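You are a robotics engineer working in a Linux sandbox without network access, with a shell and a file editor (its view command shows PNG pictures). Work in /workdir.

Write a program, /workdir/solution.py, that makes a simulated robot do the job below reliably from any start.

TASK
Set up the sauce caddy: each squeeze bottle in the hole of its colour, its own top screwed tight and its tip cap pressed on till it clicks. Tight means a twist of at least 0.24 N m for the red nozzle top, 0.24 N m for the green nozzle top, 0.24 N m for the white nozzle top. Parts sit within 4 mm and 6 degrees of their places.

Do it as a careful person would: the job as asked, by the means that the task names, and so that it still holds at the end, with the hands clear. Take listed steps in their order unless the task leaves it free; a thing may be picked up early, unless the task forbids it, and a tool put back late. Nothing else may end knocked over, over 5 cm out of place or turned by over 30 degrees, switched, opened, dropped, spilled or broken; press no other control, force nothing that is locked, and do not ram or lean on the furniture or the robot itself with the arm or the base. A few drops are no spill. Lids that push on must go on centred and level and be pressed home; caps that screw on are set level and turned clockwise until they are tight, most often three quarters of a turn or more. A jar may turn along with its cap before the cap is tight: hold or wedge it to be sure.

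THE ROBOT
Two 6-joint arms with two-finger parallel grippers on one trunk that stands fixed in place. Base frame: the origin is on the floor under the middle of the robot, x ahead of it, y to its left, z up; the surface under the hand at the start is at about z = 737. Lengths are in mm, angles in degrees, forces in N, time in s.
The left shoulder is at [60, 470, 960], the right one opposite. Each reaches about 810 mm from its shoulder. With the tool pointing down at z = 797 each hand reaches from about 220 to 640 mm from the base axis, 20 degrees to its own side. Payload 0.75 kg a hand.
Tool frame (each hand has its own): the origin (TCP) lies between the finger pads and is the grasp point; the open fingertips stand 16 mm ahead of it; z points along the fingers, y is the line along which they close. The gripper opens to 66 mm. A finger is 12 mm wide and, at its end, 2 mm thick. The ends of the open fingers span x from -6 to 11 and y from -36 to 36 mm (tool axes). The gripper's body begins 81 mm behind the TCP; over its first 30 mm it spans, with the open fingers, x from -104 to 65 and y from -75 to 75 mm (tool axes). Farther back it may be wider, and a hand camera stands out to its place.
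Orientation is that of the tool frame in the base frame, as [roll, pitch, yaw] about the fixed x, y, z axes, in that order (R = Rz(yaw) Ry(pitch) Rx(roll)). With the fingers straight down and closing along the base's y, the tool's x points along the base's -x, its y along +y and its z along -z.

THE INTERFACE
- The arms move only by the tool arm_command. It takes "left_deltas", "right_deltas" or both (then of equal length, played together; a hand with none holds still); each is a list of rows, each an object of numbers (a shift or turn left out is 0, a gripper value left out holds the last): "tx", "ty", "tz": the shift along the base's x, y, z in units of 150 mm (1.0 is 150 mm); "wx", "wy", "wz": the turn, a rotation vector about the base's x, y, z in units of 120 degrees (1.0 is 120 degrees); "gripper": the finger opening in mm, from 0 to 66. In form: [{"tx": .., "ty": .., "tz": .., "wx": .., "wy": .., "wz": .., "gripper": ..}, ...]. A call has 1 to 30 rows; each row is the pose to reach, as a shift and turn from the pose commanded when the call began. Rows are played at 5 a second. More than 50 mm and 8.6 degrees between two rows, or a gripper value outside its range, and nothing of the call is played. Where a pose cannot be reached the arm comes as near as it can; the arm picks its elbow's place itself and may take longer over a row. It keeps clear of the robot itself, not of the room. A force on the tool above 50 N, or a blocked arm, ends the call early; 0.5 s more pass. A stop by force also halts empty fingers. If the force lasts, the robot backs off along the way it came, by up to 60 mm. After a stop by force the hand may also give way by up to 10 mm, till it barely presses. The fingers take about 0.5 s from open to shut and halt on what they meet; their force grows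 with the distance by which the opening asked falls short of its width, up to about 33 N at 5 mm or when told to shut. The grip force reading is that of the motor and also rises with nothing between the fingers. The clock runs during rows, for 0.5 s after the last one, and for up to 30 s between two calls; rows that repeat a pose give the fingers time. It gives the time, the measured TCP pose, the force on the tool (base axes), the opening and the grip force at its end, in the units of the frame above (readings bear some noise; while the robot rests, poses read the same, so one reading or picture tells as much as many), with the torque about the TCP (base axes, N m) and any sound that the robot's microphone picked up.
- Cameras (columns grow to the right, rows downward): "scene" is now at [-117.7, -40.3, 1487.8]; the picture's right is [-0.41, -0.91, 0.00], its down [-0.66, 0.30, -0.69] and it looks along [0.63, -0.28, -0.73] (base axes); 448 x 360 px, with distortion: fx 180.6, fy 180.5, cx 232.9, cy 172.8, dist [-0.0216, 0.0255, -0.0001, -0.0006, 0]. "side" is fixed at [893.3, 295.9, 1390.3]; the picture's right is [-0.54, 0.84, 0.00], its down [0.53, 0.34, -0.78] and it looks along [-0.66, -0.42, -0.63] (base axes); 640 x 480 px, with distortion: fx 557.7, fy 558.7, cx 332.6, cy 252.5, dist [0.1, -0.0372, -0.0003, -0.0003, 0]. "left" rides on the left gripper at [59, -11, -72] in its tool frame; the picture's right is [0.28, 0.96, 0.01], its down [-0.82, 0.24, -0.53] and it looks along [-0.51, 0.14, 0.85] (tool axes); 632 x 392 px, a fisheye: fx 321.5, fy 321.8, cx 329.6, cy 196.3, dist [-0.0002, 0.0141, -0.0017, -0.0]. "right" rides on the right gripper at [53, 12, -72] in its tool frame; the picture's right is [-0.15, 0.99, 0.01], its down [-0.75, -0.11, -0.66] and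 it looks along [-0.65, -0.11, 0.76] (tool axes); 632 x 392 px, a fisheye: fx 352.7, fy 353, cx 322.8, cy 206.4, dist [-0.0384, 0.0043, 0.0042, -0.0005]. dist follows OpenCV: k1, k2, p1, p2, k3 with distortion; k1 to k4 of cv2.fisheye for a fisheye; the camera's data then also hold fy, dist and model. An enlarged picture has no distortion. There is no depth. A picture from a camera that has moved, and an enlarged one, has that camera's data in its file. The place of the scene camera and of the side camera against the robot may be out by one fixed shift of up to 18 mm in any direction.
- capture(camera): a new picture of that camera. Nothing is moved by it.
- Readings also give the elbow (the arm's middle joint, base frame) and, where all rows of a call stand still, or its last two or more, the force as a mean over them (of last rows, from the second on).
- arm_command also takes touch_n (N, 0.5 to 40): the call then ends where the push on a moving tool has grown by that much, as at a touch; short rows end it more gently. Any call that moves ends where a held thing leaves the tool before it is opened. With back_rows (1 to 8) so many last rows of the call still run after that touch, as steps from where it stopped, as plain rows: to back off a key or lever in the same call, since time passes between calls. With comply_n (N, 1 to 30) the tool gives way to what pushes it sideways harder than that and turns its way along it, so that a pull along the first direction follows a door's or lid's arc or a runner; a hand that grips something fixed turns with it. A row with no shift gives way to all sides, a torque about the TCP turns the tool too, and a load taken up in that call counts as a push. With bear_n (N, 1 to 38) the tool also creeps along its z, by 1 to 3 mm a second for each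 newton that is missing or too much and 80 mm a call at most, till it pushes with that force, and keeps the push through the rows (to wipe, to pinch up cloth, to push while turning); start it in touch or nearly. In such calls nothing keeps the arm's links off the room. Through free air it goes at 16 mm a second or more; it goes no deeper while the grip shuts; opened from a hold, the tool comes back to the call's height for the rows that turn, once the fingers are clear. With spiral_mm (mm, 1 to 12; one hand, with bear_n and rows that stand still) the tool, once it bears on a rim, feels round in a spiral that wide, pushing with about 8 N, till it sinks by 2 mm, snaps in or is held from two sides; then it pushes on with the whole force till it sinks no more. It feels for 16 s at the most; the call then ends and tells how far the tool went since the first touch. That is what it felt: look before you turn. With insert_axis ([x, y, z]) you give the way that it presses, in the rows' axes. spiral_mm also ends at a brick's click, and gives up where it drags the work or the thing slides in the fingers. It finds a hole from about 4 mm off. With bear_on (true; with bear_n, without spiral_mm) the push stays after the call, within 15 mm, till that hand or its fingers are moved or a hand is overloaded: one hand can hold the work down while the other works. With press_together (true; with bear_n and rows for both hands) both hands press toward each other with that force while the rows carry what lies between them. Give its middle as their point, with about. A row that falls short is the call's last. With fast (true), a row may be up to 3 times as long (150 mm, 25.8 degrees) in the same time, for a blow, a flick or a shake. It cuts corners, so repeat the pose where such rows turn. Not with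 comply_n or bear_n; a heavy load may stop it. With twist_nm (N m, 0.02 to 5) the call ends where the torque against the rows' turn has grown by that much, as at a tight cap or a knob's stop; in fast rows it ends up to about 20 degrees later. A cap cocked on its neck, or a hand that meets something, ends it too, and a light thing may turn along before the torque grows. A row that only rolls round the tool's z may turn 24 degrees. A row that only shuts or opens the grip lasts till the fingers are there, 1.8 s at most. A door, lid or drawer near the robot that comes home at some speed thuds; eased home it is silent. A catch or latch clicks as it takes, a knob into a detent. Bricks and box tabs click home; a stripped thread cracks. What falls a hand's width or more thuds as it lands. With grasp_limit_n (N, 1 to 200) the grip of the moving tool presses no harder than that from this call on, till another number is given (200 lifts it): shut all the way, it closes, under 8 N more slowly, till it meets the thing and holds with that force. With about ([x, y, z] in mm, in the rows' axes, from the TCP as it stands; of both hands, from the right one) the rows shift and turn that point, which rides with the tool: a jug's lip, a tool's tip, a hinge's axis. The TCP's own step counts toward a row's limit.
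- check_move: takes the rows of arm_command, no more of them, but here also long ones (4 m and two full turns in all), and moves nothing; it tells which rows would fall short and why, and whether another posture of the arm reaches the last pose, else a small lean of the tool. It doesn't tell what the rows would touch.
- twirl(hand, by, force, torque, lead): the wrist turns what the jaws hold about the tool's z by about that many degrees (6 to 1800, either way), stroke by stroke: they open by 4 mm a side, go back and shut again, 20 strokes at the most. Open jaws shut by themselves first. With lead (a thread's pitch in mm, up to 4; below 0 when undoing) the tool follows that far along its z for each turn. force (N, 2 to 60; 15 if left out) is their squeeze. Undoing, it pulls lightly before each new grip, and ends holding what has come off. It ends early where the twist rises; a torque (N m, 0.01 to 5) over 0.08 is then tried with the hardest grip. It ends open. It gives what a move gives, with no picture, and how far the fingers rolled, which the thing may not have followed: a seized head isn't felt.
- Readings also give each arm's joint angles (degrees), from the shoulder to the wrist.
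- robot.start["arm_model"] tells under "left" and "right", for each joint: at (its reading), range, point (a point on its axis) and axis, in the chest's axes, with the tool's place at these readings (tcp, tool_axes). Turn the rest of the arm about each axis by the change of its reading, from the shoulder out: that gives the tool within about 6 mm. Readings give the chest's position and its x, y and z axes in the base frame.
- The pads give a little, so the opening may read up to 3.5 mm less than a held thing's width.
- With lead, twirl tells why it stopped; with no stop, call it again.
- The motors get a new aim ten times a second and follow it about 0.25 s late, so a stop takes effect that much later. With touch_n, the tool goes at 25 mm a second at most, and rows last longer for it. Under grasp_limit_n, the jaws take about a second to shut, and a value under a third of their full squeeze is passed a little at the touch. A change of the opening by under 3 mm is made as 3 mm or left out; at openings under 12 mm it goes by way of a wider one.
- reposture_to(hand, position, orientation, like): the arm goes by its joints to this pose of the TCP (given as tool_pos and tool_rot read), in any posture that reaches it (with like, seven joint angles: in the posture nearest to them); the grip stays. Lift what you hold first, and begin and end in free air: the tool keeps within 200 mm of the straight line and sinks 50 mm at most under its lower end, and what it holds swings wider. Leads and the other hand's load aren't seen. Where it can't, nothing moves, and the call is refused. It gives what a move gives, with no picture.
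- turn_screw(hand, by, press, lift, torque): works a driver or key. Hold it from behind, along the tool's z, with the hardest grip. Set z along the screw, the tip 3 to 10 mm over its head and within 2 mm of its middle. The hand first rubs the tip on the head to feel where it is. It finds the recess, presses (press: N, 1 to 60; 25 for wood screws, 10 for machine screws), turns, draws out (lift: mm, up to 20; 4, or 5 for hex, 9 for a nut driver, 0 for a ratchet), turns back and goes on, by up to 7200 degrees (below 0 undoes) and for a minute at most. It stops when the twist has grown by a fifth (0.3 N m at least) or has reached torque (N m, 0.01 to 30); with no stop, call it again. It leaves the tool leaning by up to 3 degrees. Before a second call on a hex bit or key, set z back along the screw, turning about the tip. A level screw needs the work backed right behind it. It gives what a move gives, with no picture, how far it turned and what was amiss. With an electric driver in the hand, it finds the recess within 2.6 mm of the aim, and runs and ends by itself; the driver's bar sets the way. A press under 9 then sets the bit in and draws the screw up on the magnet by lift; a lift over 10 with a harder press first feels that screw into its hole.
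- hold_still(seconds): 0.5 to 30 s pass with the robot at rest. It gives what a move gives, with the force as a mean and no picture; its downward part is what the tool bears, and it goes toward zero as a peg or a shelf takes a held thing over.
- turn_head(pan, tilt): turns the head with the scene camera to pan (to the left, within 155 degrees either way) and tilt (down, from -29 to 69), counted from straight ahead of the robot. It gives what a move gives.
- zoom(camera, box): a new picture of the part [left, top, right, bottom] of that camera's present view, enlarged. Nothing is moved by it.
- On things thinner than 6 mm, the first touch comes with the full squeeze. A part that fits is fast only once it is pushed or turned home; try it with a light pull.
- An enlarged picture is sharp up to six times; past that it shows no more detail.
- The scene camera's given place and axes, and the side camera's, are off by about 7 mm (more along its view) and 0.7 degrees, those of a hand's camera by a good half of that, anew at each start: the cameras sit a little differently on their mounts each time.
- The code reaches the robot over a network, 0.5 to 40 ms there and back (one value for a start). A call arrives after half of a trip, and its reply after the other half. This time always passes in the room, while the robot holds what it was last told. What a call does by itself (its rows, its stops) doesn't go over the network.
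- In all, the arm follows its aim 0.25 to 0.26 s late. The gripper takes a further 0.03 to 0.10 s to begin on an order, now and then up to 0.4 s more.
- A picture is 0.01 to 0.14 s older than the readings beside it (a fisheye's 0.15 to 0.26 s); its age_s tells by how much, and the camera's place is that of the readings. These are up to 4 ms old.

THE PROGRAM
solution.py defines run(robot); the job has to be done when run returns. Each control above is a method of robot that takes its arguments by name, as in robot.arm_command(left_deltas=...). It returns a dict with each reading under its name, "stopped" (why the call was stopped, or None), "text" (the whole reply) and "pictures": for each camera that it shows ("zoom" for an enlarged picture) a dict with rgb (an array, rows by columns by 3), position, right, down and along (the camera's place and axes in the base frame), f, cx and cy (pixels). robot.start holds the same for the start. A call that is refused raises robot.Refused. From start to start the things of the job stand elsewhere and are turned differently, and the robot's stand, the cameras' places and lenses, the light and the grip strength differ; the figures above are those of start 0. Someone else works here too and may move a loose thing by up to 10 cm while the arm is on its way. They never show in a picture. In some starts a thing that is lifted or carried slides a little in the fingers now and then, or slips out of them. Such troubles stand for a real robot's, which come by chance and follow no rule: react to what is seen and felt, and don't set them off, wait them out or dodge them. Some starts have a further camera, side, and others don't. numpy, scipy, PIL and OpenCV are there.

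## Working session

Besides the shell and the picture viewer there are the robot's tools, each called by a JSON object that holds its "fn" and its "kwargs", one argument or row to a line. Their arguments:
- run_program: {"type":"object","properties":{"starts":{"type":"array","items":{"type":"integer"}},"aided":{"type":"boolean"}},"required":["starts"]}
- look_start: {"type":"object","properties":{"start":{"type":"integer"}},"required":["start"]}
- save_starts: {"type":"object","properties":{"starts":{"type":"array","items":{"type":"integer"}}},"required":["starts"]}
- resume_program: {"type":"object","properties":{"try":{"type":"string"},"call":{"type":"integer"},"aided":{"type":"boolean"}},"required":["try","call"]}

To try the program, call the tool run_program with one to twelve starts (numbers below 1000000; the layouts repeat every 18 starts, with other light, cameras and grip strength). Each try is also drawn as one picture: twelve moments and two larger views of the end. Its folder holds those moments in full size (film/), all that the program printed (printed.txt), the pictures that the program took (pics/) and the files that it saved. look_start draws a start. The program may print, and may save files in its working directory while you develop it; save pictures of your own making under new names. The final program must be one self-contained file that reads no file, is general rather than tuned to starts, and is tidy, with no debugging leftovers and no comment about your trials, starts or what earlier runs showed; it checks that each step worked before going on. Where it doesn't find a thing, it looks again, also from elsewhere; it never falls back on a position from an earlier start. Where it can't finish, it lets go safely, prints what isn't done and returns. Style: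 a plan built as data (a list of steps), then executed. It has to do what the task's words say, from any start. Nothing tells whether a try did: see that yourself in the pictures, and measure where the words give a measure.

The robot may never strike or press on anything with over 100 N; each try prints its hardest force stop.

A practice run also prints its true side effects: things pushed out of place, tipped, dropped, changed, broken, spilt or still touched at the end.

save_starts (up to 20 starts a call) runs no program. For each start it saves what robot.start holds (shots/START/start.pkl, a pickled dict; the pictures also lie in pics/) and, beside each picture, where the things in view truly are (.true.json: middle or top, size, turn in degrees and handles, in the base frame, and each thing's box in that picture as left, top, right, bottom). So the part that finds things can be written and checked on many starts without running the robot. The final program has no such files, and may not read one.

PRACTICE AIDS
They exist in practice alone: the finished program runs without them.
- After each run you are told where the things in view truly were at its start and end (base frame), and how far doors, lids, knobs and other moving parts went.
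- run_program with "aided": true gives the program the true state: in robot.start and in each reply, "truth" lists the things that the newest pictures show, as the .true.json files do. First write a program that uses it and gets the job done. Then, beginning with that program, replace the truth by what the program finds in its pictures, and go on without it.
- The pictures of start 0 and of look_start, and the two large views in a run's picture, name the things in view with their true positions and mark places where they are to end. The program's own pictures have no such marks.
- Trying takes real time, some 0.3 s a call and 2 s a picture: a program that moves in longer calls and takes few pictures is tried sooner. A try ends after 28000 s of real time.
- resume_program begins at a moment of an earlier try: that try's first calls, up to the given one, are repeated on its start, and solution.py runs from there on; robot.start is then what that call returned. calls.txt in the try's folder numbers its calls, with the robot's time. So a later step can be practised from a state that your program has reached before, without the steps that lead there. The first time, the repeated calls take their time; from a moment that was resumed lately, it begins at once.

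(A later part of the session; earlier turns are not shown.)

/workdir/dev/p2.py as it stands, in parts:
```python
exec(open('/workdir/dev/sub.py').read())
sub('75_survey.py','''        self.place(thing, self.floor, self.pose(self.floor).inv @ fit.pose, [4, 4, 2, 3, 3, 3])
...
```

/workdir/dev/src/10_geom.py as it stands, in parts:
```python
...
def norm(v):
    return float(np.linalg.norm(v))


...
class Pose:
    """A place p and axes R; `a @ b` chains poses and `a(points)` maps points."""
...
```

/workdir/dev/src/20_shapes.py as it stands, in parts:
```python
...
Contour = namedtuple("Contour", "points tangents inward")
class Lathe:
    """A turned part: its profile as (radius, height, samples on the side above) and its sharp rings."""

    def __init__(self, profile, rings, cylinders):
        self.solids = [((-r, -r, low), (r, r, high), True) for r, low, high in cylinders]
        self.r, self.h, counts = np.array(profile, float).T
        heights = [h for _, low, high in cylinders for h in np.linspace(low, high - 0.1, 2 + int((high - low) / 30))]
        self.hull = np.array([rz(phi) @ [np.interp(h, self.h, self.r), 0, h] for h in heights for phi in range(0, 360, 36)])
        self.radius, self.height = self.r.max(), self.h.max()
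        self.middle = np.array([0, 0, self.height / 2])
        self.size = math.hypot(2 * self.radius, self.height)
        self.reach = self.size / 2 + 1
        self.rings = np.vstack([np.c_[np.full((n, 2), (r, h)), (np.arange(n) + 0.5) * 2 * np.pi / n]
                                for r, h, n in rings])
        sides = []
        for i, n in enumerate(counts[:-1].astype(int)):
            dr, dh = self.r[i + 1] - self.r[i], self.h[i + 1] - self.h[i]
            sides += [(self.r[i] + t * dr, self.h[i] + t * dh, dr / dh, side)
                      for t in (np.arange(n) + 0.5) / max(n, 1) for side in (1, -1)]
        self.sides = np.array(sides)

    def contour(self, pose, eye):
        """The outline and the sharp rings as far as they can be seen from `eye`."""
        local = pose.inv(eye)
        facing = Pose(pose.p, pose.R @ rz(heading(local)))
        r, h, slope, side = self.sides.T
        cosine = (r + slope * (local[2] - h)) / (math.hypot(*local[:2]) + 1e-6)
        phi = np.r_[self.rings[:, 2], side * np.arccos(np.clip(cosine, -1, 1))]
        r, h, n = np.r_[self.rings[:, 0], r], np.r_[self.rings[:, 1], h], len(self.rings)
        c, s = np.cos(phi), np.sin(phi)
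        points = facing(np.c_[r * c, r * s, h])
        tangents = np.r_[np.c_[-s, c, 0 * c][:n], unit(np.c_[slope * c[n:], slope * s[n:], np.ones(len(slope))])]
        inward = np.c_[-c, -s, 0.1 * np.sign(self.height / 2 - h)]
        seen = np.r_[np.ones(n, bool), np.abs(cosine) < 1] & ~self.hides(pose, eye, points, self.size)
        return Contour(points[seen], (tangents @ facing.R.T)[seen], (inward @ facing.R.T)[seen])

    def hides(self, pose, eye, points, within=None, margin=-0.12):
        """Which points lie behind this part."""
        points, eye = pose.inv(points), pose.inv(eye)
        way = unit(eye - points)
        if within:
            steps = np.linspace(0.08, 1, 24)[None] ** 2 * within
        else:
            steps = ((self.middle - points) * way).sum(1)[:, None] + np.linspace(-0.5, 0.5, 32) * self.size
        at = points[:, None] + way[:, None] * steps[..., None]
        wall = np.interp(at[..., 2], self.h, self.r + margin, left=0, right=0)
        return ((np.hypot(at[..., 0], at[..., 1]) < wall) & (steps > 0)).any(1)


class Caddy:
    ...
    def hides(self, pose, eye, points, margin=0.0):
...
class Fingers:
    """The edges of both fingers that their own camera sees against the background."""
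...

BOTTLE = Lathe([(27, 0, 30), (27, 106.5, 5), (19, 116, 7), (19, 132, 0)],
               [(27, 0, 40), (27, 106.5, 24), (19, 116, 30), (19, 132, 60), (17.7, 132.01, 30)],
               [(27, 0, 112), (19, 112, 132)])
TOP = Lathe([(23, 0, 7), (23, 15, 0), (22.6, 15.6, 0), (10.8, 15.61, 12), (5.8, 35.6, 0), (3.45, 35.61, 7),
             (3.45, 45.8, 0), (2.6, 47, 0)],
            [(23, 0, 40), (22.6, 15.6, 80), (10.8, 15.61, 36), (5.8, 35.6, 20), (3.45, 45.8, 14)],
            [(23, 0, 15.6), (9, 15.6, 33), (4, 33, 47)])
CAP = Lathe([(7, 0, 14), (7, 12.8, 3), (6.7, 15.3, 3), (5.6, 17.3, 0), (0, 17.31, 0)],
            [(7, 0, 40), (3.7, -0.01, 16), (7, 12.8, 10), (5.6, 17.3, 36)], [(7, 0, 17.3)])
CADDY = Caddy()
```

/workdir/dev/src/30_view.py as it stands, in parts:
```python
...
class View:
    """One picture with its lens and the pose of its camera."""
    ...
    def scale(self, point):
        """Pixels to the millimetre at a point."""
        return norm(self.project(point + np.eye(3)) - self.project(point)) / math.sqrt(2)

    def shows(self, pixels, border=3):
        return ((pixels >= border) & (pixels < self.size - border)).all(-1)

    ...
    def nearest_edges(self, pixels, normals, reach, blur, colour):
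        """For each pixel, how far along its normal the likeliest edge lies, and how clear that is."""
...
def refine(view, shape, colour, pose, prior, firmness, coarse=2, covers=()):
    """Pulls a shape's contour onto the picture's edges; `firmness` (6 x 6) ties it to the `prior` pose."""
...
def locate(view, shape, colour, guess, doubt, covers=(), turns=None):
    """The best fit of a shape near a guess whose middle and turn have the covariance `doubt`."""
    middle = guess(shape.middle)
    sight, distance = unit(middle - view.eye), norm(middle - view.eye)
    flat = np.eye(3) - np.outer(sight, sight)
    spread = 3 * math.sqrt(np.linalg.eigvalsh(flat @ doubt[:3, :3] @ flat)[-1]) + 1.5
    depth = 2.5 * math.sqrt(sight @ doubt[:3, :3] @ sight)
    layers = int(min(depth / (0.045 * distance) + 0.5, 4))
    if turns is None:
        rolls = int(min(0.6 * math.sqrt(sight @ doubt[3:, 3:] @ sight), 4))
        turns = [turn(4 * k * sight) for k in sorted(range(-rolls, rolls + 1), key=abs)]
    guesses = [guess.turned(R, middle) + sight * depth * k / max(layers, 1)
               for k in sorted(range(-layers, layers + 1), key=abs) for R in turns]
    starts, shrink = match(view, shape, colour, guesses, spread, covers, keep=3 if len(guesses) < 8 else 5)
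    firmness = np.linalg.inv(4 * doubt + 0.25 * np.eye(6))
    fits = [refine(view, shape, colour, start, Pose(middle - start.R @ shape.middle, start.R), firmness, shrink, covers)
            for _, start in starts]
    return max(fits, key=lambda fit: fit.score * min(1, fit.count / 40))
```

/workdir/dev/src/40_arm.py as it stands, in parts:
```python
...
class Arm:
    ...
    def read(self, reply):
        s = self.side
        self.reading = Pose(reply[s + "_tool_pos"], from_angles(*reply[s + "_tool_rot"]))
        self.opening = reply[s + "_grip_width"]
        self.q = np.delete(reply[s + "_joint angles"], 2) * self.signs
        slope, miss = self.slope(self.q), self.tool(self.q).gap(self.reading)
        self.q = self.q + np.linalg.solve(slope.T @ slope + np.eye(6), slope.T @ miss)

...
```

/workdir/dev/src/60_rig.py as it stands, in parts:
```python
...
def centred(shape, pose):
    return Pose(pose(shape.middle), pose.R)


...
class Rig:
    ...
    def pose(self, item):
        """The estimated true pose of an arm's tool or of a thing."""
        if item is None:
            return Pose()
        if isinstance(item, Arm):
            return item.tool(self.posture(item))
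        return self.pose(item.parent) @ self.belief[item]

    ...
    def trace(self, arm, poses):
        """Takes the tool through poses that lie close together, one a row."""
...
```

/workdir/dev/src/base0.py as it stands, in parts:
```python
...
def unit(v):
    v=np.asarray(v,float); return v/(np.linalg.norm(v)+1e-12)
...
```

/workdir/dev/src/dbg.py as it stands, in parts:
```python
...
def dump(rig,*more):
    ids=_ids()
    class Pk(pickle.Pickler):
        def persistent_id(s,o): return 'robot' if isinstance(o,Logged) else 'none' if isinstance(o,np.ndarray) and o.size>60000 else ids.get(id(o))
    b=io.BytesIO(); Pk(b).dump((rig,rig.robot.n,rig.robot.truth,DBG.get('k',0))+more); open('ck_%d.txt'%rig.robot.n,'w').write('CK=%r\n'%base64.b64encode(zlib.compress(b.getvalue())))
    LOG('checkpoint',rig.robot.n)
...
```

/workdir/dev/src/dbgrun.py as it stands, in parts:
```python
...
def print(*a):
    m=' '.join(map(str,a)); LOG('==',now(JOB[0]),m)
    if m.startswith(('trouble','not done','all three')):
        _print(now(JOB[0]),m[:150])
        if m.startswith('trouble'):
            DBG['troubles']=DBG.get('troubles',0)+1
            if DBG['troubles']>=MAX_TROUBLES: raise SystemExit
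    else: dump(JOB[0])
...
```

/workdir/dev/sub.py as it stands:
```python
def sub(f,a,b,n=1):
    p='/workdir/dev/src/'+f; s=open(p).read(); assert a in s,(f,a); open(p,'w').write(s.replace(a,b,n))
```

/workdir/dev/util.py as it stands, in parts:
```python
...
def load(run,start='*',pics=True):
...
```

View /workdir/dev/m.png

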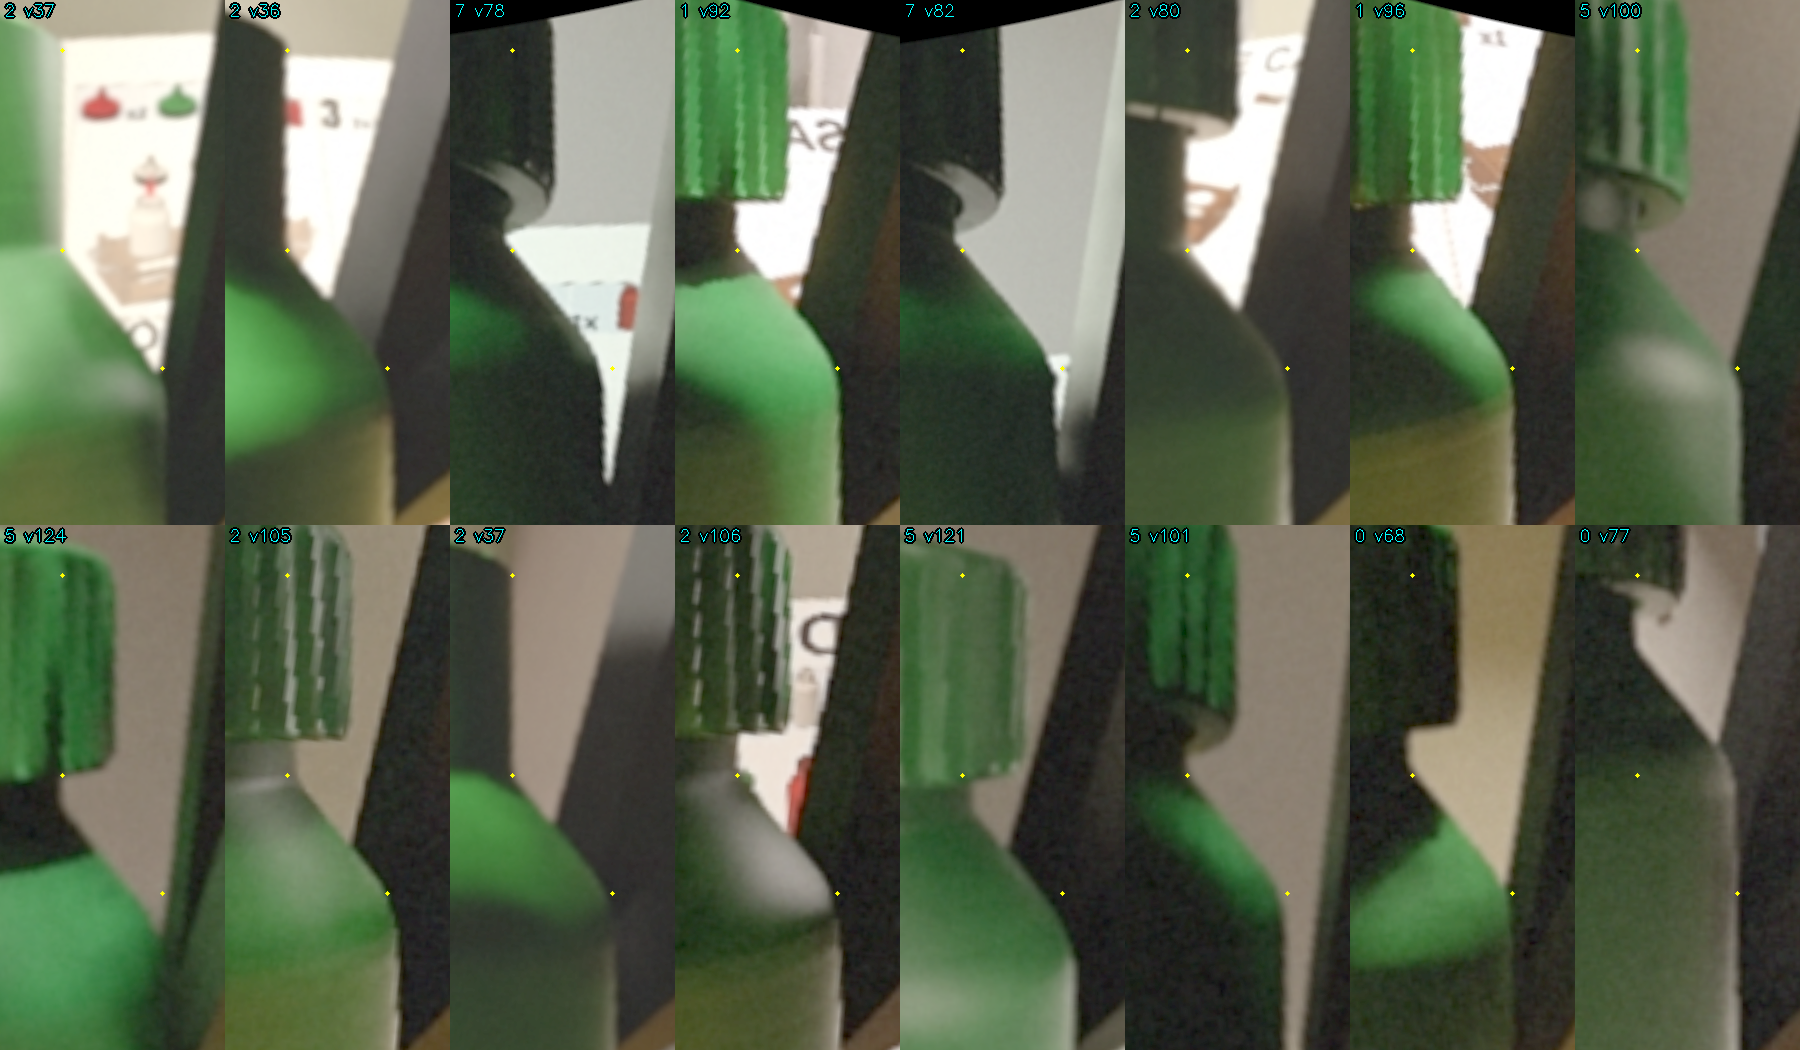

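```bash
cd /workdir; cp -r dev/src dev/src_029; cat > /tmp/e.py <<'E'
exec(open('/workdir/dev/sub.py').read())
f='20_shapes.py'
sub(f,'''    """A turned part: its profile as (radius, height, samples on the side above) and its sharp rings."""

    def __init__(self, profile, rings, cylinders):''','''    """A turned part: its profile as (radius, height, samples on the side above), its sharp and its rounded rings."""

    def __init__(self, profile, sharp, rounded, cylinders):''')
sub(f,'''                                for r, h, n in rings])
''','''                                for r, h, n in rounded + sharp])
        self.rounded = sum(n for _, _, n in rounded)
''')
sub(f,'''        seen = np.r_[np.ones(n, bool), np.abs(cosine) < 1] & ~self.hides(pose, eye, points, self.size)
''','''        seen = np.r_[np.ones(n, bool), np.abs(cosine) < 1] & ~self.hides(pose, eye, points, self.size)
        seen[:self.rounded] &= ~self.contains(pose.inv(points + unit(points - eye))[:self.rounded], -0.03)
''')
sub(f,'''        at = points[:, None] + way[:, None] * steps[..., None]
        wall = np.interp(at[..., 2], self.h, self.r + margin, left=0, right=0)
        return ((np.hypot(at[..., 0], at[..., 1]) < wall) & (steps > 0)).any(1)
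''','''        return (self.contains(points[:, None] + way[:, None] * steps[..., None], margin) & (steps > 0)).any(1)

    def contains(self, points, margin):
        wall = np.interp(points[..., 2], self.h, self.r + margin, left=0, right=0)
        return np.hypot(points[..., 0], points[..., 1]) < wall


class Joined:
    """A turned part with those that are fast on it, each as (shape, pose on the first)."""

    def __init__(self, parts):
        self.parts, self.middle, self.size = parts, parts[0][0].middle, parts[0][0].size

    def contour(self, pose, eye):
        pieces = []
        for shape, place in self.parts:
            contour = shape.contour(pose @ place, eye)
            hidden = np.any([other.hides(pose @ there, eye, contour.points, other.size)
                             for other, there in self.parts if other is not shape], 0)
            pieces.append([column[~hidden] for column in contour])
        return Contour(*map(np.vstack, zip(*pieces)))
''')
sub(f,'''BOTTLE = Lathe([(27, 0, 30), (27, 106.5, 5), (19, 116, 7), (19, 132, 0)],
               [(27, 0, 40), (27, 106.5, 24), (19, 116, 30), (19, 132, 60), (17.7, 132.01, 30)],
''','''BOTTLE = Lathe([(27, 0, 28), (27, 104, 1), (26.1, 107.5, 6), (19, 116, 7), (19, 132, 0)],
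               [(27, 0, 40), (19, 116, 30), (19, 132, 60), (17.7, 132.01, 30)], [(27, 104, 50), (26.1, 107.5, 50)],
''')
sub(f,'''(5.8, 35.6, 20), (3.45, 45.8, 14)],
''','''(5.8, 35.6, 20), (3.45, 45.8, 14)], [],
''')
sub(f,'''[(7, 0, 40), (3.7, -0.01, 16), (7, 12.8, 10), (5.6, 17.3, 36)], [(7, 0, 17.3)])''','''[(7, 0, 40), (3.7, -0.01, 16), (7, 12.8, 10), (5.6, 17.3, 36)], [], [(7, 0, 17.3)])''')
f='30_view.py'
sub(f,'''    fits = [refine(view, shape, colour, start, Pose(middle - start.R @ shape.middle, start.R), firmness, shrink, covers)
            for _, start in starts]
    return max(fits, key=lambda fit: fit.score * min(1, fit.count / 40))''','''
    def refined(start, axes, coarse):
        return refine(view, shape, colour, start, Pose(middle - axes @ shape.middle, axes), firmness, coarse, covers), axes

    def merit(found):
        off = found[0].pose(shape.middle) - middle
        return found[0].score * min(1, found[0].count / 40) - 0.01 * off @ firmness[:3, :3] @ off

    fit, axes = max([refined(start, start.R, shrink) for _, start in [(0, guesses[0])] + starts], key=merit)
    hops = view.pose.R @ rz(np.arange(0, 360, 60)) @ X  # from one of two edges that lie close to the other
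    return max([(fit, axes)] + [refined(fit.pose + hop, axes, 0) for hop in hops], key=merit)[0]''')
E
cat dev/sub.py; python3 /tmp/e.py
cat > /tmp/c.py <<'E'
exec(open('/workdir/dev/util.py').read())
D=pickle.load(open('/tmp/D29.pkl','rb')); out=[]; t0=time.process_time()
for s,r,pic,tr in D:
    sh=globals()[r['shape']]
    v=View(pic,Pose(*r['cam'])); cov=[(globals()[n] if isinstance(n,str) else Fingers(n),Pose(p,R)) for n,p,R in r['covers']]
    f=locate(v,sh,r['colour'],Pose(*r['guess']),r['doubt'],cov,r['turns']); out.append((f.pose.p,f.pose.R,f.score,f.count))
    d=centred(sh,Pose(*r['fit'])).gap(centred(sh,f.pose))
    if abs(f.score-r['score'])>.05 or norm(d[:3])>2.5: print(s,r['k'],r['name'],r['ok'],'%.2f -> %.2f n%d'%(r['score'],f.score,f.count),d.round(1))
pickle.dump(out,open('/tmp/F29.pkl','wb')); print((time.process_time()-t0)/len(D))
E
OMP_NUM_THREADS=1 python3 /tmp/c.py
```

```text
def sub(f,a,b,n=1):
    p='/workdir/dev/src/'+f; s=open(p).read(); assert a in s,(f,a); open(p,'w').write(s.replace(a,b,n))
0 65 green bottle True 0.74 -> 0.82 n68 [-0.  -0.1  0.1  0.1 -0.   0. ]
0 66 green bottle True 0.69 -> 0.76 n74 [ 0.  -0.1  0.2 -0.3  0.1 -3.1]
0 72 green bottle True 0.64 -> 0.70 n67 [ 0.   0.1  0.2 -0.6  0.2 -4.8]
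0 73 green bottle True 0.69 -> 0.74 n71 [-0.  -0.1  0.1 -0.3  0.2  0. ]
0 78 green bottle False 0.45 -> 0.37 n91 [ -0.3 -20.9  -1.   -1.3  -4.9  -4.7]
0 79 green bottle False 0.41 -> 0.43 n94 [ 0.1  0.  -3.6  0.4  0.1 -5. ]
0 88 green bottle False 0.26 -> 0.26 n120 [-3.7  3.5  2.   0.4  1.8 -1.4]
1 32 green top False 0.35 -> 0.35 n202 [-0.7  1.2  4.7  0.1  2.1 -0.3]
1 52 green bottle True 0.71 -> 0.81 n214 [-0.1  0.1  2.8 -0.1 -0.3 -5.4]
1 53 green bottle True 0.64 -> 0.84 n118 [-0.7 -0.4  1.5 -1.2  0.9 -3.2]
1 89 green bottle True 0.73 -> 0.80 n89 [ 0.2 -0.1  1.1  0.5  0.9 -7.6]
1 90 green bottle True 0.67 -> 0.73 n79 [ 0.1 -0.   0.1 -0.   0.3  2.3]
1 92 green bottle True 0.69 -> 0.75 n81 [ 0.2  0.   0.3 -0.1  0.7 -2.8]
1 94 green bottle True 0.70 -> 0.77 n79 [ 0.1  0.   0.2 -0.   0.5 -1. ]
1 97 green bottle True 0.72 -> 0.82 n60 [-0.7  0.2  0.4  0.6  2.8 -5.6]
1 101 red bottle True 0.64 -> 0.74 n210 [ 0.4  0.   2.1 -0.3  1.1 -1.6]
1 103 red bottle True 0.68 -> 0.87 n119 [ 0.   0.8  1.8  1.5  0.3 -0.5]
1 135 red bottle True 0.75 -> 0.85 n70 [ 0.   0.1  0.3 -0.3 -0.1  3.9]
1 137 red bottle True 0.73 -> 0.79 n77 [ 0.  -0.   0.2  0.4  0.1 -3.9]
1 138 red bottle True 0.72 -> 0.77 n78 [ 0.   0.   0.  -0.1 -0.  -2.1]
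1 142 red bottle True 0.76 -> 0.82 n75 [0.  0.  0.  0.1 0.1 0.3]
1 143 red bottle True 0.70 -> 0.81 n55 [ 0.   0.1  0.1  0.  -0.1  1.7]
1 145 white top False 0.24 -> 0.24 n200 [ 5.1  0.9 -1.6 -1.6 -1.9  1.8]
2 36 green bottle True 0.68 -> 0.74 n101 [-0.1 -0.  -0.1  0.  -0.2  0.8]
2 37 green bottle True 0.72 -> 0.78 n103 [-0.1  0.1 -0.  -0.1  0.2  8.7]
2 42 green top False 0.19 -> 0.19 n202 [-14.  -40.4 -23.2  -7.9  -5.8  25.7]
2 67 green bottle False 0.86 -> 0.85 n50 [-2.2 -3.2 -2.4 -7.8  0.6 61.3]
2 68 green bottle False 0.00 -> 0.88 n67 [-0.9  0.1  2.2  0.8  1.4 -3.6]
2 79 green bottle True 0.56 -> 0.68 n64 [-0.5  0.7 -0.3 -0.3  1.6 -5. ]
2 80 green bottle True 0.64 -> 0.71 n67 [-0.  -0.1  0.2 -0.3  0.2 -0.2]
2 82 green bottle True 0.55 -> 0.68 n60 [-0.1  0.8  0.  -0.   0.8  0.3]
2 83 green bottle True 0.79 -> 0.84 n74 [-0.   0.  -0.2 -0.4 -0.2 -3.1]
2 90 green cap True 0.60 -> 0.68 n104 [ 0.1 -0.3  0.2 -3.  -0.9  0.7]
2 103 green bottle True 0.79 -> 0.85 n64 [-0.   0.  -0.1 -0.4 -0.2 -0.1]
2 104 green bottle True 0.73 -> 0.80 n67 [ 0.2 -0.   0.2 -0.4 -1.2  9.2]
2 105 green bottle True 0.64 -> 0.72 n71 [-0.3  0.4 -0.4 -1.1 -1.3 -2.6]
2 106 green bottle True 0.65 -> 0.72 n71 [-0.   0.  -0.  -0.  -0.1 -0. ]
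2 109 green bottle True 0.67 -> 0.75 n69 [ 0.  -0.   0.2  0.3  0.4 -1.1]
2 111 green bottle True 0.66 -> 0.72 n70 [-0.  -0.   0.1  0.1  0.4 -0.7]
2 112 green bottle True 0.74 -> 0.85 n50 [-0.1  0.   0.1 -0.1 -0.   0. ]
2 120 red bottle True 0.67 -> 0.74 n222 [ -0.4   0.1   3.5   0.2   0.7 -23.4]
2 121 red bottle True 0.73 -> 0.68 n124 [-0.4  1.8  0.   1.7  0.3 -1.4]
2 134 red bottle True 0.80 -> 0.80 n49 [  0.1   0.    2.6   0.1   0.1 -10.8]
2 137 red top True 0.66 -> 0.72 n202 [-0.9  0.2  0.5 -0.7 -1.7  1.1]
2 147 red top False 0.00 -> 0.00 n0 [-7.1 -9.9 -2.7 -9.2 -7.4  2.1]
5 41 red cap False 0.34 -> 0.30 n118 [ 5.2 -7.4 -1.9 -0.2 -0.6  0.6]
5 59 green bottle True 0.66 -> 0.81 n146 [-1.5  0.6  0.9  1.5  2.2 -7.9]
5 60 green bottle True 0.67 -> 0.81 n146 [-1.4 -0.7  1.1 -0.9  2.5 -4.1]
5 100 green bottle True 0.69 -> 0.75 n74 [-0.   0.  -0.1 -0.2 -0.3  1.6]
5 101 green bottle True 0.69 -> 0.76 n78 [-0.   0.   0.1  0.1  0.1  0.2]
5 102 green bottle True 0.70 -> 0.77 n72 [ 0.   0.   0.1 -0.1 -0.   0.1]
5 103 green bottle True 0.80 -> 0.86 n78 [-0.   0.  -0.1 -0.1 -0.3  0.2]
5 105 green cap True 0.69 -> 0.75 n104 [-0.7  0.2  1.2  0.3  1.1 -0.2]
5 118 green bottle True 0.80 -> 0.86 n80 [-0.1  0.1 -0.   0.  -0.  -0. ]
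5 119 green bottle True 0.75 -> 0.83 n70 [ 0.   0.2  0.1 -0.2 -0.   0.5]
5 120 green bottle True 0.60 -> 0.77 n68 [-0.1  0.5 -3.8 -1.5 -0.5  2.3]
5 121 green bottle True 0.61 -> 0.71 n74 [ 0.   0.3 -2.7 -2.1 -0.2 -0. ]
5 124 green bottle True 0.63 -> 0.69 n72 [ 0.2  0.4 -2.5 -2.6  0.3  5.1]
5 126 green bottle True 0.63 -> 0.72 n73 [ 0.   0.3 -2.7 -1.7 -0.1 -0.1]
5 127 green bottle True 0.70 -> 0.79 n69 [ 0.  -0.1  0.1 -0.1 -0.2  0.1]
7 55 green bottle True 0.76 -> 0.81 n72 [-0.   0.  -0.1 -0.2 -0.1  0. ]
7 77 green bottle True 0.68 -> 0.73 n63 [ 0.   0.   0.1 -0.2  0.3 -1.9]
7 79 green bottle True 0.61 -> 0.71 n63 [ 0.1  0.1  0.8 -0.9  0.9  0.3]
7 80 caddy False 0.00 -> 0.00 n0 [ 1.9 -2.7 -3.8  0.   0.   0. ]
7 82 green bottle True 0.65 -> 0.71 n63 [-0.2 -0.3  0.5 -1.3  1.4  0.3]
11 30 green cap True 0.56 -> 0.56 n120 [-1.9 -0.6  3.7 -0.5  2.9  1.2]
11 50 green bottle True 0.76 -> 0.80 n58 [-0.1 -0.1  2.6 -0.   0.3  2.9]
11 55 green bottle True 0.79 -> 0.79 n40 [-0.  -0.   2.5  0.   0.2  2.1]
0.3410783340809628
```

```bash
cd /workdir; cat > /tmp/d.py <<'E'
exec(open('/workdir/dev/util.py').read())
import collections
D=pickle.load(open('/tmp/D29.pkl','rb')); F=pickle.load(open('/tmp/F29.pkl','rb')); S=collections.defaultdict(list)
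for (s,r,pic,tr),(p,R,sc,n) in zip(D,F):
    sh=globals()[r['shape']]
    if sh is CADDY or sc<.66 or not r['ok']: continue
    v=View(pic,Pose(*r['cam'])); cov=[(globals()[n] if isinstance(n,str) else Fingers(n),Pose(p_,R_)) for n,p_,R_ in r['covers']]; P=Pose(p,R)
    P=refine(v,sh,r['colour'],P,P,np.eye(6)*.01,0,cov).pose
    pts,px,nm=v.trace(sh.contour(P,v.eye),cov); ok=v.shows(px); pts,px,nm=pts[ok],px[ok],nm[ok]
    miss,clear=v.nearest_edges(px,nm,4,1.0,r['colour']); L=P.inv(pts); rr=np.hypot(L[:,0],L[:,1]); e=P.inv(v.eye)-sh.middle; el=math.degrees(math.atan2(e[2],norm(e[:2])))
    rings=np.unique(sh.rings[:,:2],axis=0)
    for a,h,m,c,pt in zip(rr,L[:,2],miss,clear,pts):
        k=[tuple(x) for x in rings if abs(x[0]-a)+abs(x[1]-h)<1e-3]
        key='ring %5.1f r%.1f'%k[0][::-1] if k else 'side %5.1f'%(sh.h[sh.h<h].max() if sh is not BOTTLE or h>104 else h//26*26)
        S[r['shape'],key,'above' if el>55 else 'side' if el>-20 else 'below'].append((m/v.scale(pt),c))
for k in sorted(S):
    a=np.array(S[k]); g=a[a[:,1]>.5,0]
    if len(g)>25: print(*k,len(a),'clear %.2f'%a[:,1].mean(),'inward',np.percentile(g,[25,50,75]).round(2))
E
OMP_NUM_THREADS=1 python3 /tmp/d.py
```

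```text
BOTTLE ring   0.0 r27.0 above 305 clear 0.80 inward [-0.09  0.03  0.11]
BOTTLE ring 104.0 r27.0 above 762 clear 0.90 inward [-0.03  0.03  0.1 ]
BOTTLE ring 104.0 r27.0 below 66 clear 0.90 inward [-0.03  0.02  0.05]
BOTTLE ring 104.0 r27.0 side 297 clear 0.86 inward [-0.11 -0.02  0.04]
BOTTLE ring 107.5 r26.1 above 241 clear 0.89 inward [-0.05  0.04  0.16]
BOTTLE ring 107.5 r26.1 below 162 clear 0.84 inward [-0.04  0.01  0.05]
BOTTLE ring 107.5 r26.1 side 446 clear 0.89 inward [0.01 0.11 0.22]
BOTTLE ring 116.0 r19.0 above 310 clear 0.80 inward [-0.25 -0.11 -0.01]
BOTTLE ring 116.0 r19.0 side 944 clear 0.65 inward [-0.2  -0.05  0.16]
BOTTLE ring 132.0 r17.7 above 765 clear 0.90 inward [-0.04 -0.03 -0.  ]
BOTTLE ring 132.0 r17.7 side 180 clear 0.91 inward [-0.26 -0.05  0.29]
BOTTLE ring 132.0 r19.0 above 1563 clear 0.87 inward [-0.02  0.    0.03]
BOTTLE ring 132.0 r19.0 below 185 clear 0.90 inward [-0.04 -0.    0.04]
BOTTLE ring 132.0 r19.0 side 826 clear 0.90 inward [-0.07 -0.01  0.05]
BOTTLE side   0.0 above 371 clear 0.84 inward [-0.06 -0.02  0.02]
BOTTLE side   0.0 below 33 clear 0.86 inward [0.01 0.03 0.06]
BOTTLE side   0.0 side 131 clear 0.85 inward [-0.03  0.02  0.11]
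BOTTLE side  26.0 above 375 clear 0.86 inward [-0.06 -0.02  0.04]
BOTTLE side  26.0 below 124 clear 0.87 inward [-0.04 -0.02  0.  ]
BOTTLE side  26.0 side 590 clear 0.87 inward [-0.03  0.02  0.06]
BOTTLE side  52.0 above 423 clear 0.86 inward [-0.1  -0.03  0.04]
BOTTLE side  52.0 below 109 clear 0.90 inward [-0.03  0.    0.03]
BOTTLE side  52.0 side 1010 clear 0.87 inward [-0.03  0.01  0.06]
BOTTLE side  78.0 above 536 clear 0.89 inward [-0.03  0.05  0.23]
BOTTLE side  78.0 below 96 clear 0.90 inward [0.01 0.03 0.05]
BOTTLE side  78.0 side 978 clear 0.86 inward [-0.09 -0.02  0.03]
BOTTLE side 104.0 above 56 clear 0.90 inward [-0.04 -0.02  0.03]
BOTTLE side 104.0 side 152 clear 0.89 inward [-0.12 -0.07  0.01]
BOTTLE side 107.5 side 844 clear 0.90 inward [-0.07  0.    0.09]
BOTTLE side 116.0 above 250 clear 0.81 inward [-0.18  0.02  0.25]
BOTTLE side 116.0 side 439 clear 0.86 inward [-0.01  0.04  0.12]
CAP ring   0.0 r7.0 above 240 clear 0.73 inward [-0.01 -0.01  0.01]
CAP ring   0.0 r7.0 below 558 clear 0.84 inward [-0.02  0.    0.02]
CAP ring   0.0 r7.0 side 658 clear 0.86 inward [-0.03  0.    0.03]
CAP ring  -0.0 r3.7 below 204 clear 0.44 inward [-0.21 -0.17 -0.09]
CAP ring  -0.0 r3.7 side 38 clear 0.81 inward [-0.08 -0.02 -0.01]
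CAP ring  12.8 r7.0 above 72 clear 0.78 inward [-0.09 -0.06 -0.03]
CAP ring  12.8 r7.0 below 68 clear 0.65 inward [-0.03  0.01  0.06]
CAP ring  12.8 r7.0 side 160 clear 0.77 inward [-0.01  0.01  0.03]
CAP ring  17.3 r5.6 above 432 clear 0.80 inward [-0.02 -0.01  0.  ]
CAP ring  17.3 r5.6 below 232 clear 0.89 inward [-0.02 -0.    0.  ]
CAP ring  17.3 r5.6 side 1071 clear 0.82 inward [-0.01  0.    0.01]
CAP side   0.0 above 336 clear 0.86 inward [0.01 0.01 0.02]
CAP side   0.0 below 224 clear 0.88 inward [-0.    0.01  0.04]
CAP side   0.0 side 531 clear 0.87 inward [-0.    0.01  0.02]
CAP side  12.8 above 72 clear 0.82 inward [-0.21 -0.2   0.11]
CAP side  12.8 below 37 clear 0.84 inward [-0.14 -0.07  0.02]
CAP side  12.8 side 108 clear 0.86 inward [-0.14 -0.08 -0.02]
CAP side  15.3 below 85 clear 0.88 inward [-0.01 -0.01  0.01]
CAP side  15.3 side 162 clear 0.91 inward [-0.01  0.01  0.02]
TOP ring   0.0 r23.0 above 875 clear 0.79 inward [0.06 0.28 0.43]
TOP ring   0.0 r23.0 side 995 clear 0.84 inward [0.14 0.35 0.49]
TOP ring  15.6 r10.8 above 1471 clear 0.75 inward [-0.18 -0.08  0.01]
TOP ring  15.6 r10.8 side 1483 clear 0.67 inward [-0.13  0.02  0.13]
TOP ring  15.6 r22.6 above 4548 clear 0.88 inward [-0.03  0.02  0.05]
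TOP ring  15.6 r22.6 side 4594 clear 0.85 inward [-0.08  0.01  0.09]
TOP ring  35.6 r5.8 above 760 clear 0.78 inward [-0.02  0.02  0.07]
TOP ring  35.6 r5.8 side 1149 clear 0.79 inward [-0.02  0.02  0.09]
TOP ring  45.8 r3.5 above 650 clear 0.81 inward [-0.09 -0.04 -0.01]
TOP ring  45.8 r3.5 side 721 clear 0.82 inward [-0.08 -0.03 -0.  ]
TOP side   0.0 above 798 clear 0.88 inward [-0.08 -0.02  0.06]
TOP side   0.0 side 722 clear 0.88 inward [-0.07  0.    0.05]
TOP side  15.6 above 1141 clear 0.83 inward [-0.21 -0.16 -0.07]
TOP side  15.6 side 1725 clear 0.83 inward [-0.18 -0.1  -0.02]
TOP side  35.6 above 658 clear 0.85 inward [-0.13 -0.07 -0.02]
TOP side  35.6 side 996 clear 0.85 inward [-0.09 -0.03  0.01]
```

```bash
cd /workdir; for s in 0 1 2 5 7 11; do echo "== $s"; grep -h "check_hold" runs/029_start$s/log.txt | awk '{printf "%s:%s(%s) ", $6,$8,$NF}'; echo; done; grep -n "v06[5-9]\|v07\|v08\|check_hold\|trouble\|trace\|heard\|left the" runs/029_start0/log.txt | tail -42 | cut -c1-200
```

```text
== 0
bottle:2.9(w51.3) bottle:3.7(w51.3) bottle:1.6(w50.1) top:0.7(w44.4) top:0.4(w44.4) top:0.7(w44.4) top:0.4(w44.4) cap:1.5(w13.2) cap:0.3(w13.2) cap:0.0(w13.2) cap:0.8(w13.2) bottle:4.8(w52.2) bottle:3.1(w52.2) bottle:2.2(w52.2) bottle:1.0(w51.6) bottle:7.8(w51.3) bottle:2.9(w51.3) bottle:0.2(w51.3) bottle:2.0(w51.3) 
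== 1
top:1.7(w43.9) top:0.4(w43.9) cap:2.8(w13.0) cap:1.7(w13.0) bottle:4.6(w51.5) bottle:3.1(w51.2) bottle:1.4(w50.2) top:0.7(w44.7) top:0.3(w44.7) top:0.2(w44.7) top:1.9(w44.7) top:0.3(w44.7) top:1.3(w44.5) cap:2.6(w13.0) cap:0.6(w13.0) cap:0.1(w13.0) cap:0.2(w13.0) bottle:2.1(w52.5) bottle:0.2(w52.5) bottle:0.6(w52.5) bottle:0.8(w52.5) bottle:2.0(w52.5) bottle:5.8(w51.2) bottle:0.9(w51.2) bottle:1.9(w49.9) top:0.8(w43.9) top:0.9(w43.9) top:0.3(w43.9) top:0.7(w43.9) cap:1.9(w13.0) cap:0.2(w13.0) cap:0.1(w13.0) cap:0.0(w13.0) bottle:2.1(w51.2) bottle:1.8(w51.2) bottle:0.4(w51.2) bottle:0.4(w51.2) bottle:0.5(w51.2) 
== 2
top:1.6(w44.0) top:0.4(w44.0) bottle:6.0(w51.4) bottle:3.2(w51.4) bottle:2.3(w50.0) bottle:3.9(w51.8) bottle:0.1(w51.8) bottle:2.7(w50.7) top:1.1(w44.8) top:1.4(w44.8) top:0.2(w44.8) top:0.2(w44.8) bottle:3.4(w52.2) bottle:0.2(w52.2) bottle:2.0(w50.0) cap:4.3(w12.9) cap:1.1(w12.9) cap:0.3(w12.9) cap:0.4(w12.9) bottle:2.8(w52.2) bottle:1.4(w52.2) bottle:2.3(w52.2) bottle:0.4(w52.2) bottle:0.5(w52.2) top:2.2(w44.4) top:0.8(w44.4) bottle:9.7(w51.4) bottle:1.0(w51.4) bottle:1.4(w50.0) top:1.1(w44.4) top:0.1(w44.4) top:0.1(w44.4) top:1.9(w44.4) top:0.1(w44.4) top:0.5(w44.4) cap:2.3(w12.9) cap:1.1(w12.9) 
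== 5
cap:2.5(w18.4) cap:3.5(w18.4) top:2.4(w43.8) top:0.3(w43.8) cap:0.9(w12.8) cap:0.3(w12.8) bottle:6.5(w51.4) bottle:0.4(w51.4) bottle:1.6(w50.9) top:2.5(w43.8) top:0.2(w43.8) top:0.2(w43.8) top:1.1(w43.8) top:0.3(w43.8) top:0.3(w43.8) cap:2.9(w13.1) cap:1.6(w13.1) cap:0.3(w13.1) cap:1.6(w13.1) bottle:1.0(w52.2) bottle:1.2(w52.2) bottle:0.7(w50.2) cap:1.7(w13.0) cap:1.6(w13.0) cap:0.0(w13.0) cap:0.1(w13.0) bottle:5.9(w52.5) bottle:3.2(w52.5) bottle:0.5(w52.5) bottle:0.4(w52.5) bottle:0.9(w52.5) top:1.0(w44.5) top:0.1(w44.5) 
== 7
bottle:1.8(w51.1) bottle:1.0(w51.1) bottle:1.6(w50.3) top:0.2(w44.5) top:0.3(w44.5) top:0.2(w44.5) top:0.7(w44.5) bottle:1.8(w50.7) cap:1.3(w13.3) cap:0.1(w13.3) cap:0.1(w13.3) cap:0.1(w13.3) bottle:1.7(w51.9) bottle:0.4(w51.9) bottle:1.8(w51.5) bottle:1.4(w51.5) 
== 11
bottle:3.4(w51.1) bottle:0.3(w51.1) bottle:1.7(w50.4) top:1.1(w44.3) top:0.4(w43.9) top:0.1(w43.9) top:6.6(w43.9) top:1.5(w43.9) top:1.3(w43.9) 
185:  #177 t319 check_hold -> green cap slid 0.3 mid [4.4 0.  9.8] ax [-1.   -0.    0.02] w13.2
190:  #180 t321 check_hold -> green cap slid 0.0 mid [4.5 0.  9.7] ax [-1.   -0.    0.02] w13.2
194:  #188 t332 trace short by [-0.1  0.1 -1.9  0.2  0.2  0.2] F [-3.7, -3.3, 8.0] 
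197:  #189 t332 check_hold -> green cap slid 0.8 mid [ 4.2 -0.  10. ] ax [-1.    0.    0.01] w13.2
221:  #212 arm_command None ['heard: snap']
239:    v065 #226 right green bottle ok 0.74 n69 s1.2 moved [ 0.3 -0.8 -1.7 -0.9  0.2  0.2] d168 0.2s
243:    v066 #233 right green bottle ok 0.69 n79 s0.6 moved [ 0.3  0.1  0.1  2.2 -0.2  3. ] d111 0.2s
245:  #233 t402 check_hold -> green bottle slid 4.8 mid [21.4  0.1 24.8] ax [-0.61 -0.01 -0.79] w52.2
247:    v067 #235 right green bottle ok 0.63 n79 s1.0 moved [ 0.5  0.7  0.1  0.9 -0.7 -3.5] d112 0.2s
249:  #235 t406 check_hold -> green bottle slid 3.1 mid [20.8 -0.1 25.2] ax [-0.6  0.  -0.8] w52.2
250:    v068 #238 right green bottle ok 0.66 n77 s0.7 moved [-0.4 -0.6 -0.2 -0.6  0.5 -1.3] d111 0.2s
252:  #238 t410 check_hold -> green bottle slid 2.2 mid [21.4  0.1 25. ] ax [-0.6 -0.  -0.8] w52.2
253:    v069 #239 right caddy ok 0.87 n38 s0.6 moved [ 0.9  0.5  0.4  0.1  0.  -0.1] d241 0.1s
255:    v070 #242 right green bottle ok 0.62 n73 s1.0 moved [-0.5 -1.   0.2  0.7 -0.2  0. ] d110 0.2s
257:  #242 t414 check_hold -> green bottle slid 1.0 mid [22.   0.2 24.3] ax [-0.59 -0.01 -0.8 ] w51.6
258:    v071 #243 right caddy ok 0.83 n42 s0.5 moved [ 0.6 -0.1  0.3 -0.   0.1  0.1] d158 0.1s
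261:  #245 t419 trace short by [ 0.  -2.8 -7.2 -0.5  0.2  0.3] F [-11.4, -4.0, 3.6] hole [-3.7 -0.3 -6.9] lean 0.4
262:    v072 #246 right green bottle ok 0.64 n72 s2.1 moved [-0.4 -1.8  0.1 -3.1  0.3  1.6] d109 0.2s
264:  #246 t419 check_hold -> green bottle slid 7.8 mid [23.2 -0.1 23.2] ax [-0.63  0.01 -0.77] w51.3
265:    v073 #249 right green bottle ok 0.69 n72 s1.1 moved [-0.4 -1.1 -0.  -0.8  0.5  0.1] d108 0.2s
267:  #249 t424 check_hold -> green bottle slid 2.9 mid [24.  -0.  22.6] ax [-0.64  0.   -0.76] w51.3
268:    v074 #250 right caddy FAIL 0.86 n26 s-1.0 moved [ 0.3 -1.2 -0.7  0.1  0.  -0.1] d238 0.1s
270:    v075 #251 right caddy FAIL 0.86 n28 s-1.0 moved [-0.2 -1.7  0.   0.   0.2 -0.3] d237 0.2s
272:== #251 t424 trouble: the caddy is not where it should be
273:    v076 #254 right green bottle ok 0.66 n73 s0.2 moved [-0.1 -0.1 -0.1  0.1 -0.  -2.4] d108 0.2s
275:  #254 t427 check_hold -> green bottle slid 0.2 mid [24.2  0.  22.5] ax [-0.64  0.   -0.77] w51.3
277:    v077 #257 right green bottle ok 0.59 n73 s1.2 moved [ 0.   0.4  1.2  0.4  0.6 -2.1] d108 0.2s
279:  #257 t430 check_hold -> green bottle slid 2.0 mid [23.1  0.  22. ] ax [-0.64 -0.01 -0.77] w51.3
282:    v078 #263 right green bottle FAIL 0.45 n93 s8.4 moved [ 1.1 23.6  1.4  0.6  4.   5.9] d179 0.2s
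284:    v079 #264 right green bottle FAIL 0.41 n105 s-1.0 moved [-0.   6.6  3.5  0.2 -2.2  5.4] d163 0.3s
286:== #264 t438 trouble: the green bottle is not where it should be
288:    v080 #275 scene caddy ok 0.76 n281 s0.4 moved [-0.3  0.   0.3  0.1  0.2  0.1] d906 0.1s
290:    v081 #275 scene red bottle ok 0.66 n218 s0.5 moved [ 2.8  0.5 -2.5 -0.1  0.3 -1.1] d949 0.1s
291:    v082 #275 scene green bottle ok 0.50 n46 s3.3 moved [-1.3  1.3 -1.1  3.7  3.1 -1.9] d969 0.0s
293:    v083 #275 scene white bottle ok 0.62 n191 s0.6 moved [ 3.4  0.3 -2.8 -0.5  0.2 -2.2] d1010 0.1s
294:    v084 #275 scene red top ok 0.76 n202 s0.2 moved [ 0.3 -0.  -0.6  0.2 -0.1  0. ] d859 0.1s
295:    v085 #275 scene white top ok 0.69 n206 s0.1 moved [-0.3  0.1  0.5  0.  -0.1  0.1] d840 0.1s
296:    v086 #275 scene red cap ok 0.55 n122 s1.5 moved [ 1.2 -0.6  0.   3.6 -2.2 -1.2] d952 0.0s
297:    v087 #275 scene white cap ok 0.59 n104 s1.5 moved [ 1.2  0.8 -1.1  2.8 -0.5 -2.3] d909 0.0s
302:    v088 #279 right green bottle FAIL 0.26 n127 s-1.0 moved [  5.7 -12.7  -6.5  -0.3  -0.4   1.6] d167 0.1s
304:    v089 #280 right green bottle FAIL 0.28 n86 s-1.0 moved [ -1.5 -14.7  -2.5   1.7   6.    0.7] d168 0.2s
306:== #280 t462 trouble: the green bottle is not where it should be
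```

```bash
cd /workdir; tail -22 runs/029_start1/log.txt | cut -c1-220; cat dev/t2.py; n=$(grep "trouble" runs/029_start1/log.txt | tail -1 | sed 's/.*#\([0-9]*\).*/\1/'); python3 dev/t2.py 29 1 $((n-7)) $n 'white sq' | cut -c1-250; echo; python3 dev/t2.py 29 0 251 262 'green sq' | cut -c1-250
```

```text
        err [ 1.1 -1.4  4.7] tilt 0/0.2
== #549 t883 prepare the white top and cap
checkpoint 549
  #550 t890 travel -> left [ -9. -21.  97.  -0. 103.   1.]
  #552 t897 travel -> right [23. 43. 59.  0. 68. -1.]
    v145 #553 right white top FAIL 0.24 n200 s-1.0 moved [-5.7 -0.4  1.5  3.3  3.  -5.1] d200 0.1s
    v146 #553 right white top ok 0.55 n192 s4.1 moved [-2.9 -1.1  4.8 -2.9 10.5  1.2] d197 0.1s
  #553 t897 inspect -> white top [ 621. -211.  769.] ax [ 0.31 -0.02  0.95]
  #555 t901 travel -> right [25. 34. 83.  0. 64. -1.]
    v147 #556 right white cap ok 0.72 n104 s0.7 moved [ 0.3  0.2 -1.  -0.1  0.1  0. ] d168 0.1s
  #556 t901 inspect -> white cap [ 506. -251.  756.] ax [-0.53 -0.85  0.  ]
== #556 t901 stand the white bottle at a work place
checkpoint 556
  #556 t901 take white bottle right c7 q[  71.   57.   47.  -38.   55. -112.] tilt 40
  #559 t915 travel -> right [  73.   48.   55.  -38.   57. -111.]
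    v148 #560 right white bottle ok 0.72 n204 s1.0 moved [-1.9 -0.2  0.2  0.5  0.1 -3.8] d173 0.3s
        err [ 0.4 -1.2  1.8] tilt 0/0.3
    settle right (1.0, 1.2, 1.5) [ 3.8 -1.  -5. ] -> [-0.7  0.3  0.2 -0.7  0.6 -0.3] in 5 miss 1.0
  #568 t928 take -> width 51.2
  #569 arm_command stopped in row 5 (right hand): the held thing left the tool; the commanded pose is now the measured one ['stopped in row 5 (right hand): the held thing left the tool; the commanded pose is now the meas
== #569 t930 trouble: the white bottle is not between the fingers
== #571 t933 trouble: the white bottle is not between the fingers
import sys; exec(open('/workdir/dev/util.py').read())
L=load(sys.argv[1],sys.argv[2],False); d=glob.glob(f'/workdir/runs/{int(sys.argv[1]):03d}_start{sys.argv[2]}')[0]; off=len(open(d+'/calls.txt').readlines())-(len(L)-1)
for i in range(int(sys.argv[3]),min(int(sys.argv[4])+1,len(L)+off)):
    n,kw,r=L[i-off]
    if n!='arm_command': continue
    h='left' if 'left_deltas' in kw else 'right'; s=r['state']
    print(i,h[0],len(kw[h+'_deltas']),'t',s['time_s'],'p',s[h+'_tool_pos'],'F',s[h+'_force'],'w',s[h+'_grip_width'],s[h+'_grip_force'],(r.get('stopped') or '')[:70],r.get('heard') or '',[(t['centre'],t.get('tilt')) for t in r.get('truth') or [] if len(sys.argv)>5 and sys.argv[5] in t['name']])
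564 r 5 t 922.3 p [368.1, 115.4, 837.5] F [-2.7, -8.9, 0.7] w 66.0 0.0   [([370.0, 118.0, 813.0], 0)]
565 r 3 t 923.5 p [367.6, 115.3, 840.2] F [-6.0, -15.7, 1.2] w 66.0 0.0   [([370.0, 118.0, 813.0], 0)]
566 r 5 t 925.0 p [369.6, 115.8, 840.8] F [-4.5, -11.1, 2.2] w 66.0 0.0   [([370.0, 118.0, 813.0], 0)]
567 r 2 t 925.9 p [370.0, 115.9, 840.9] F [2.1, 5.1, -1.8] w 66.0 0.0   [([370.0, 118.0, 813.0], 0)]
568 r 2 t 927.5 p [370.3, 116.2, 841.4] F [-2.0, -4.3, -0.6] w 51.2 33.5   [([370.0, 118.0, 813.0], 0)]
569 r 5 t 929.6 p [371.9, 117.1, 874.3] F [0.5, -0.1, -0.4] w 33.5 33.1 stopped in row 5 (right hand): the held thing left the tool; the comma  [([370.0, 119.0, 818.0], 6)]
570 r 5 t 931.2 p [373.3, 121.2, 907.8] F [1.2, 3.1, -6.1] w 33.5 33.1   [([372.0, 125.0, 851.0], 8)]
571 r 5 t 932.7 p [372.5, 123.1, 935.2] F [2.3, 2.9, -6.4] w 33.5 32.9   [([371.0, 127.0, 878.0], 8)]

252 r 4 t 425.6 p [416.1, -174.5, 959.5] F [0.3, 1.7, -8.3] w 51.3 29.7   [([407.0, -175.0, 919.0], 2)]
253 r 4 t 426.9 p [416.4, -175.3, 983.6] F [0.0, 0.9, -7.9] w 51.3 29.9   [([408.0, -175.0, 944.0], 2)]
255 r 9 t 429.5 p [448.8, -170.8, 907.9] F [-12.4, -4.9, 17.6] w 51.3 29.8   [([437.0, -171.0, 865.0], 0)]
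256 r 2 t 430.4 p [449.5, -170.9, 896.8] F [-4.4, 0.0, 24.2] w 51.3 30.0   [([438.0, -171.0, 865.0], 0)]
258 r 6 t 432.4 p [450.7, -173.1, 868.8] F [-2.8, 1.7, 28.0] w 51.3 29.5   [([438.0, -171.0, 865.0], 0)]
259 r 3 t 433.5 p [449.5, -176.4, 860.9] F [4.1, 5.4, 25.5] w 51.3 29.6   [([438.0, -173.0, 865.0], 0)]
260 r 3 t 434.6 p [450.0, -176.5, 859.9] F [-1.2, 0.7, 32.4] w 51.3 30.1   [([438.0, -173.0, 865.0], 0)]
261 r 2 t 435.6 p [449.4, -179.3, 850.6] F [1.3, 1.3, 17.5] w 62.4 0.2   [([438.0, -173.0, 865.0], 0)]
262 r 8 t 437.7 p [433.5, -218.5, 876.0] F [9.8, 4.9, -5.8] w 62.4 0.0   [([439.0, -172.0, 865.0], 1)]
```

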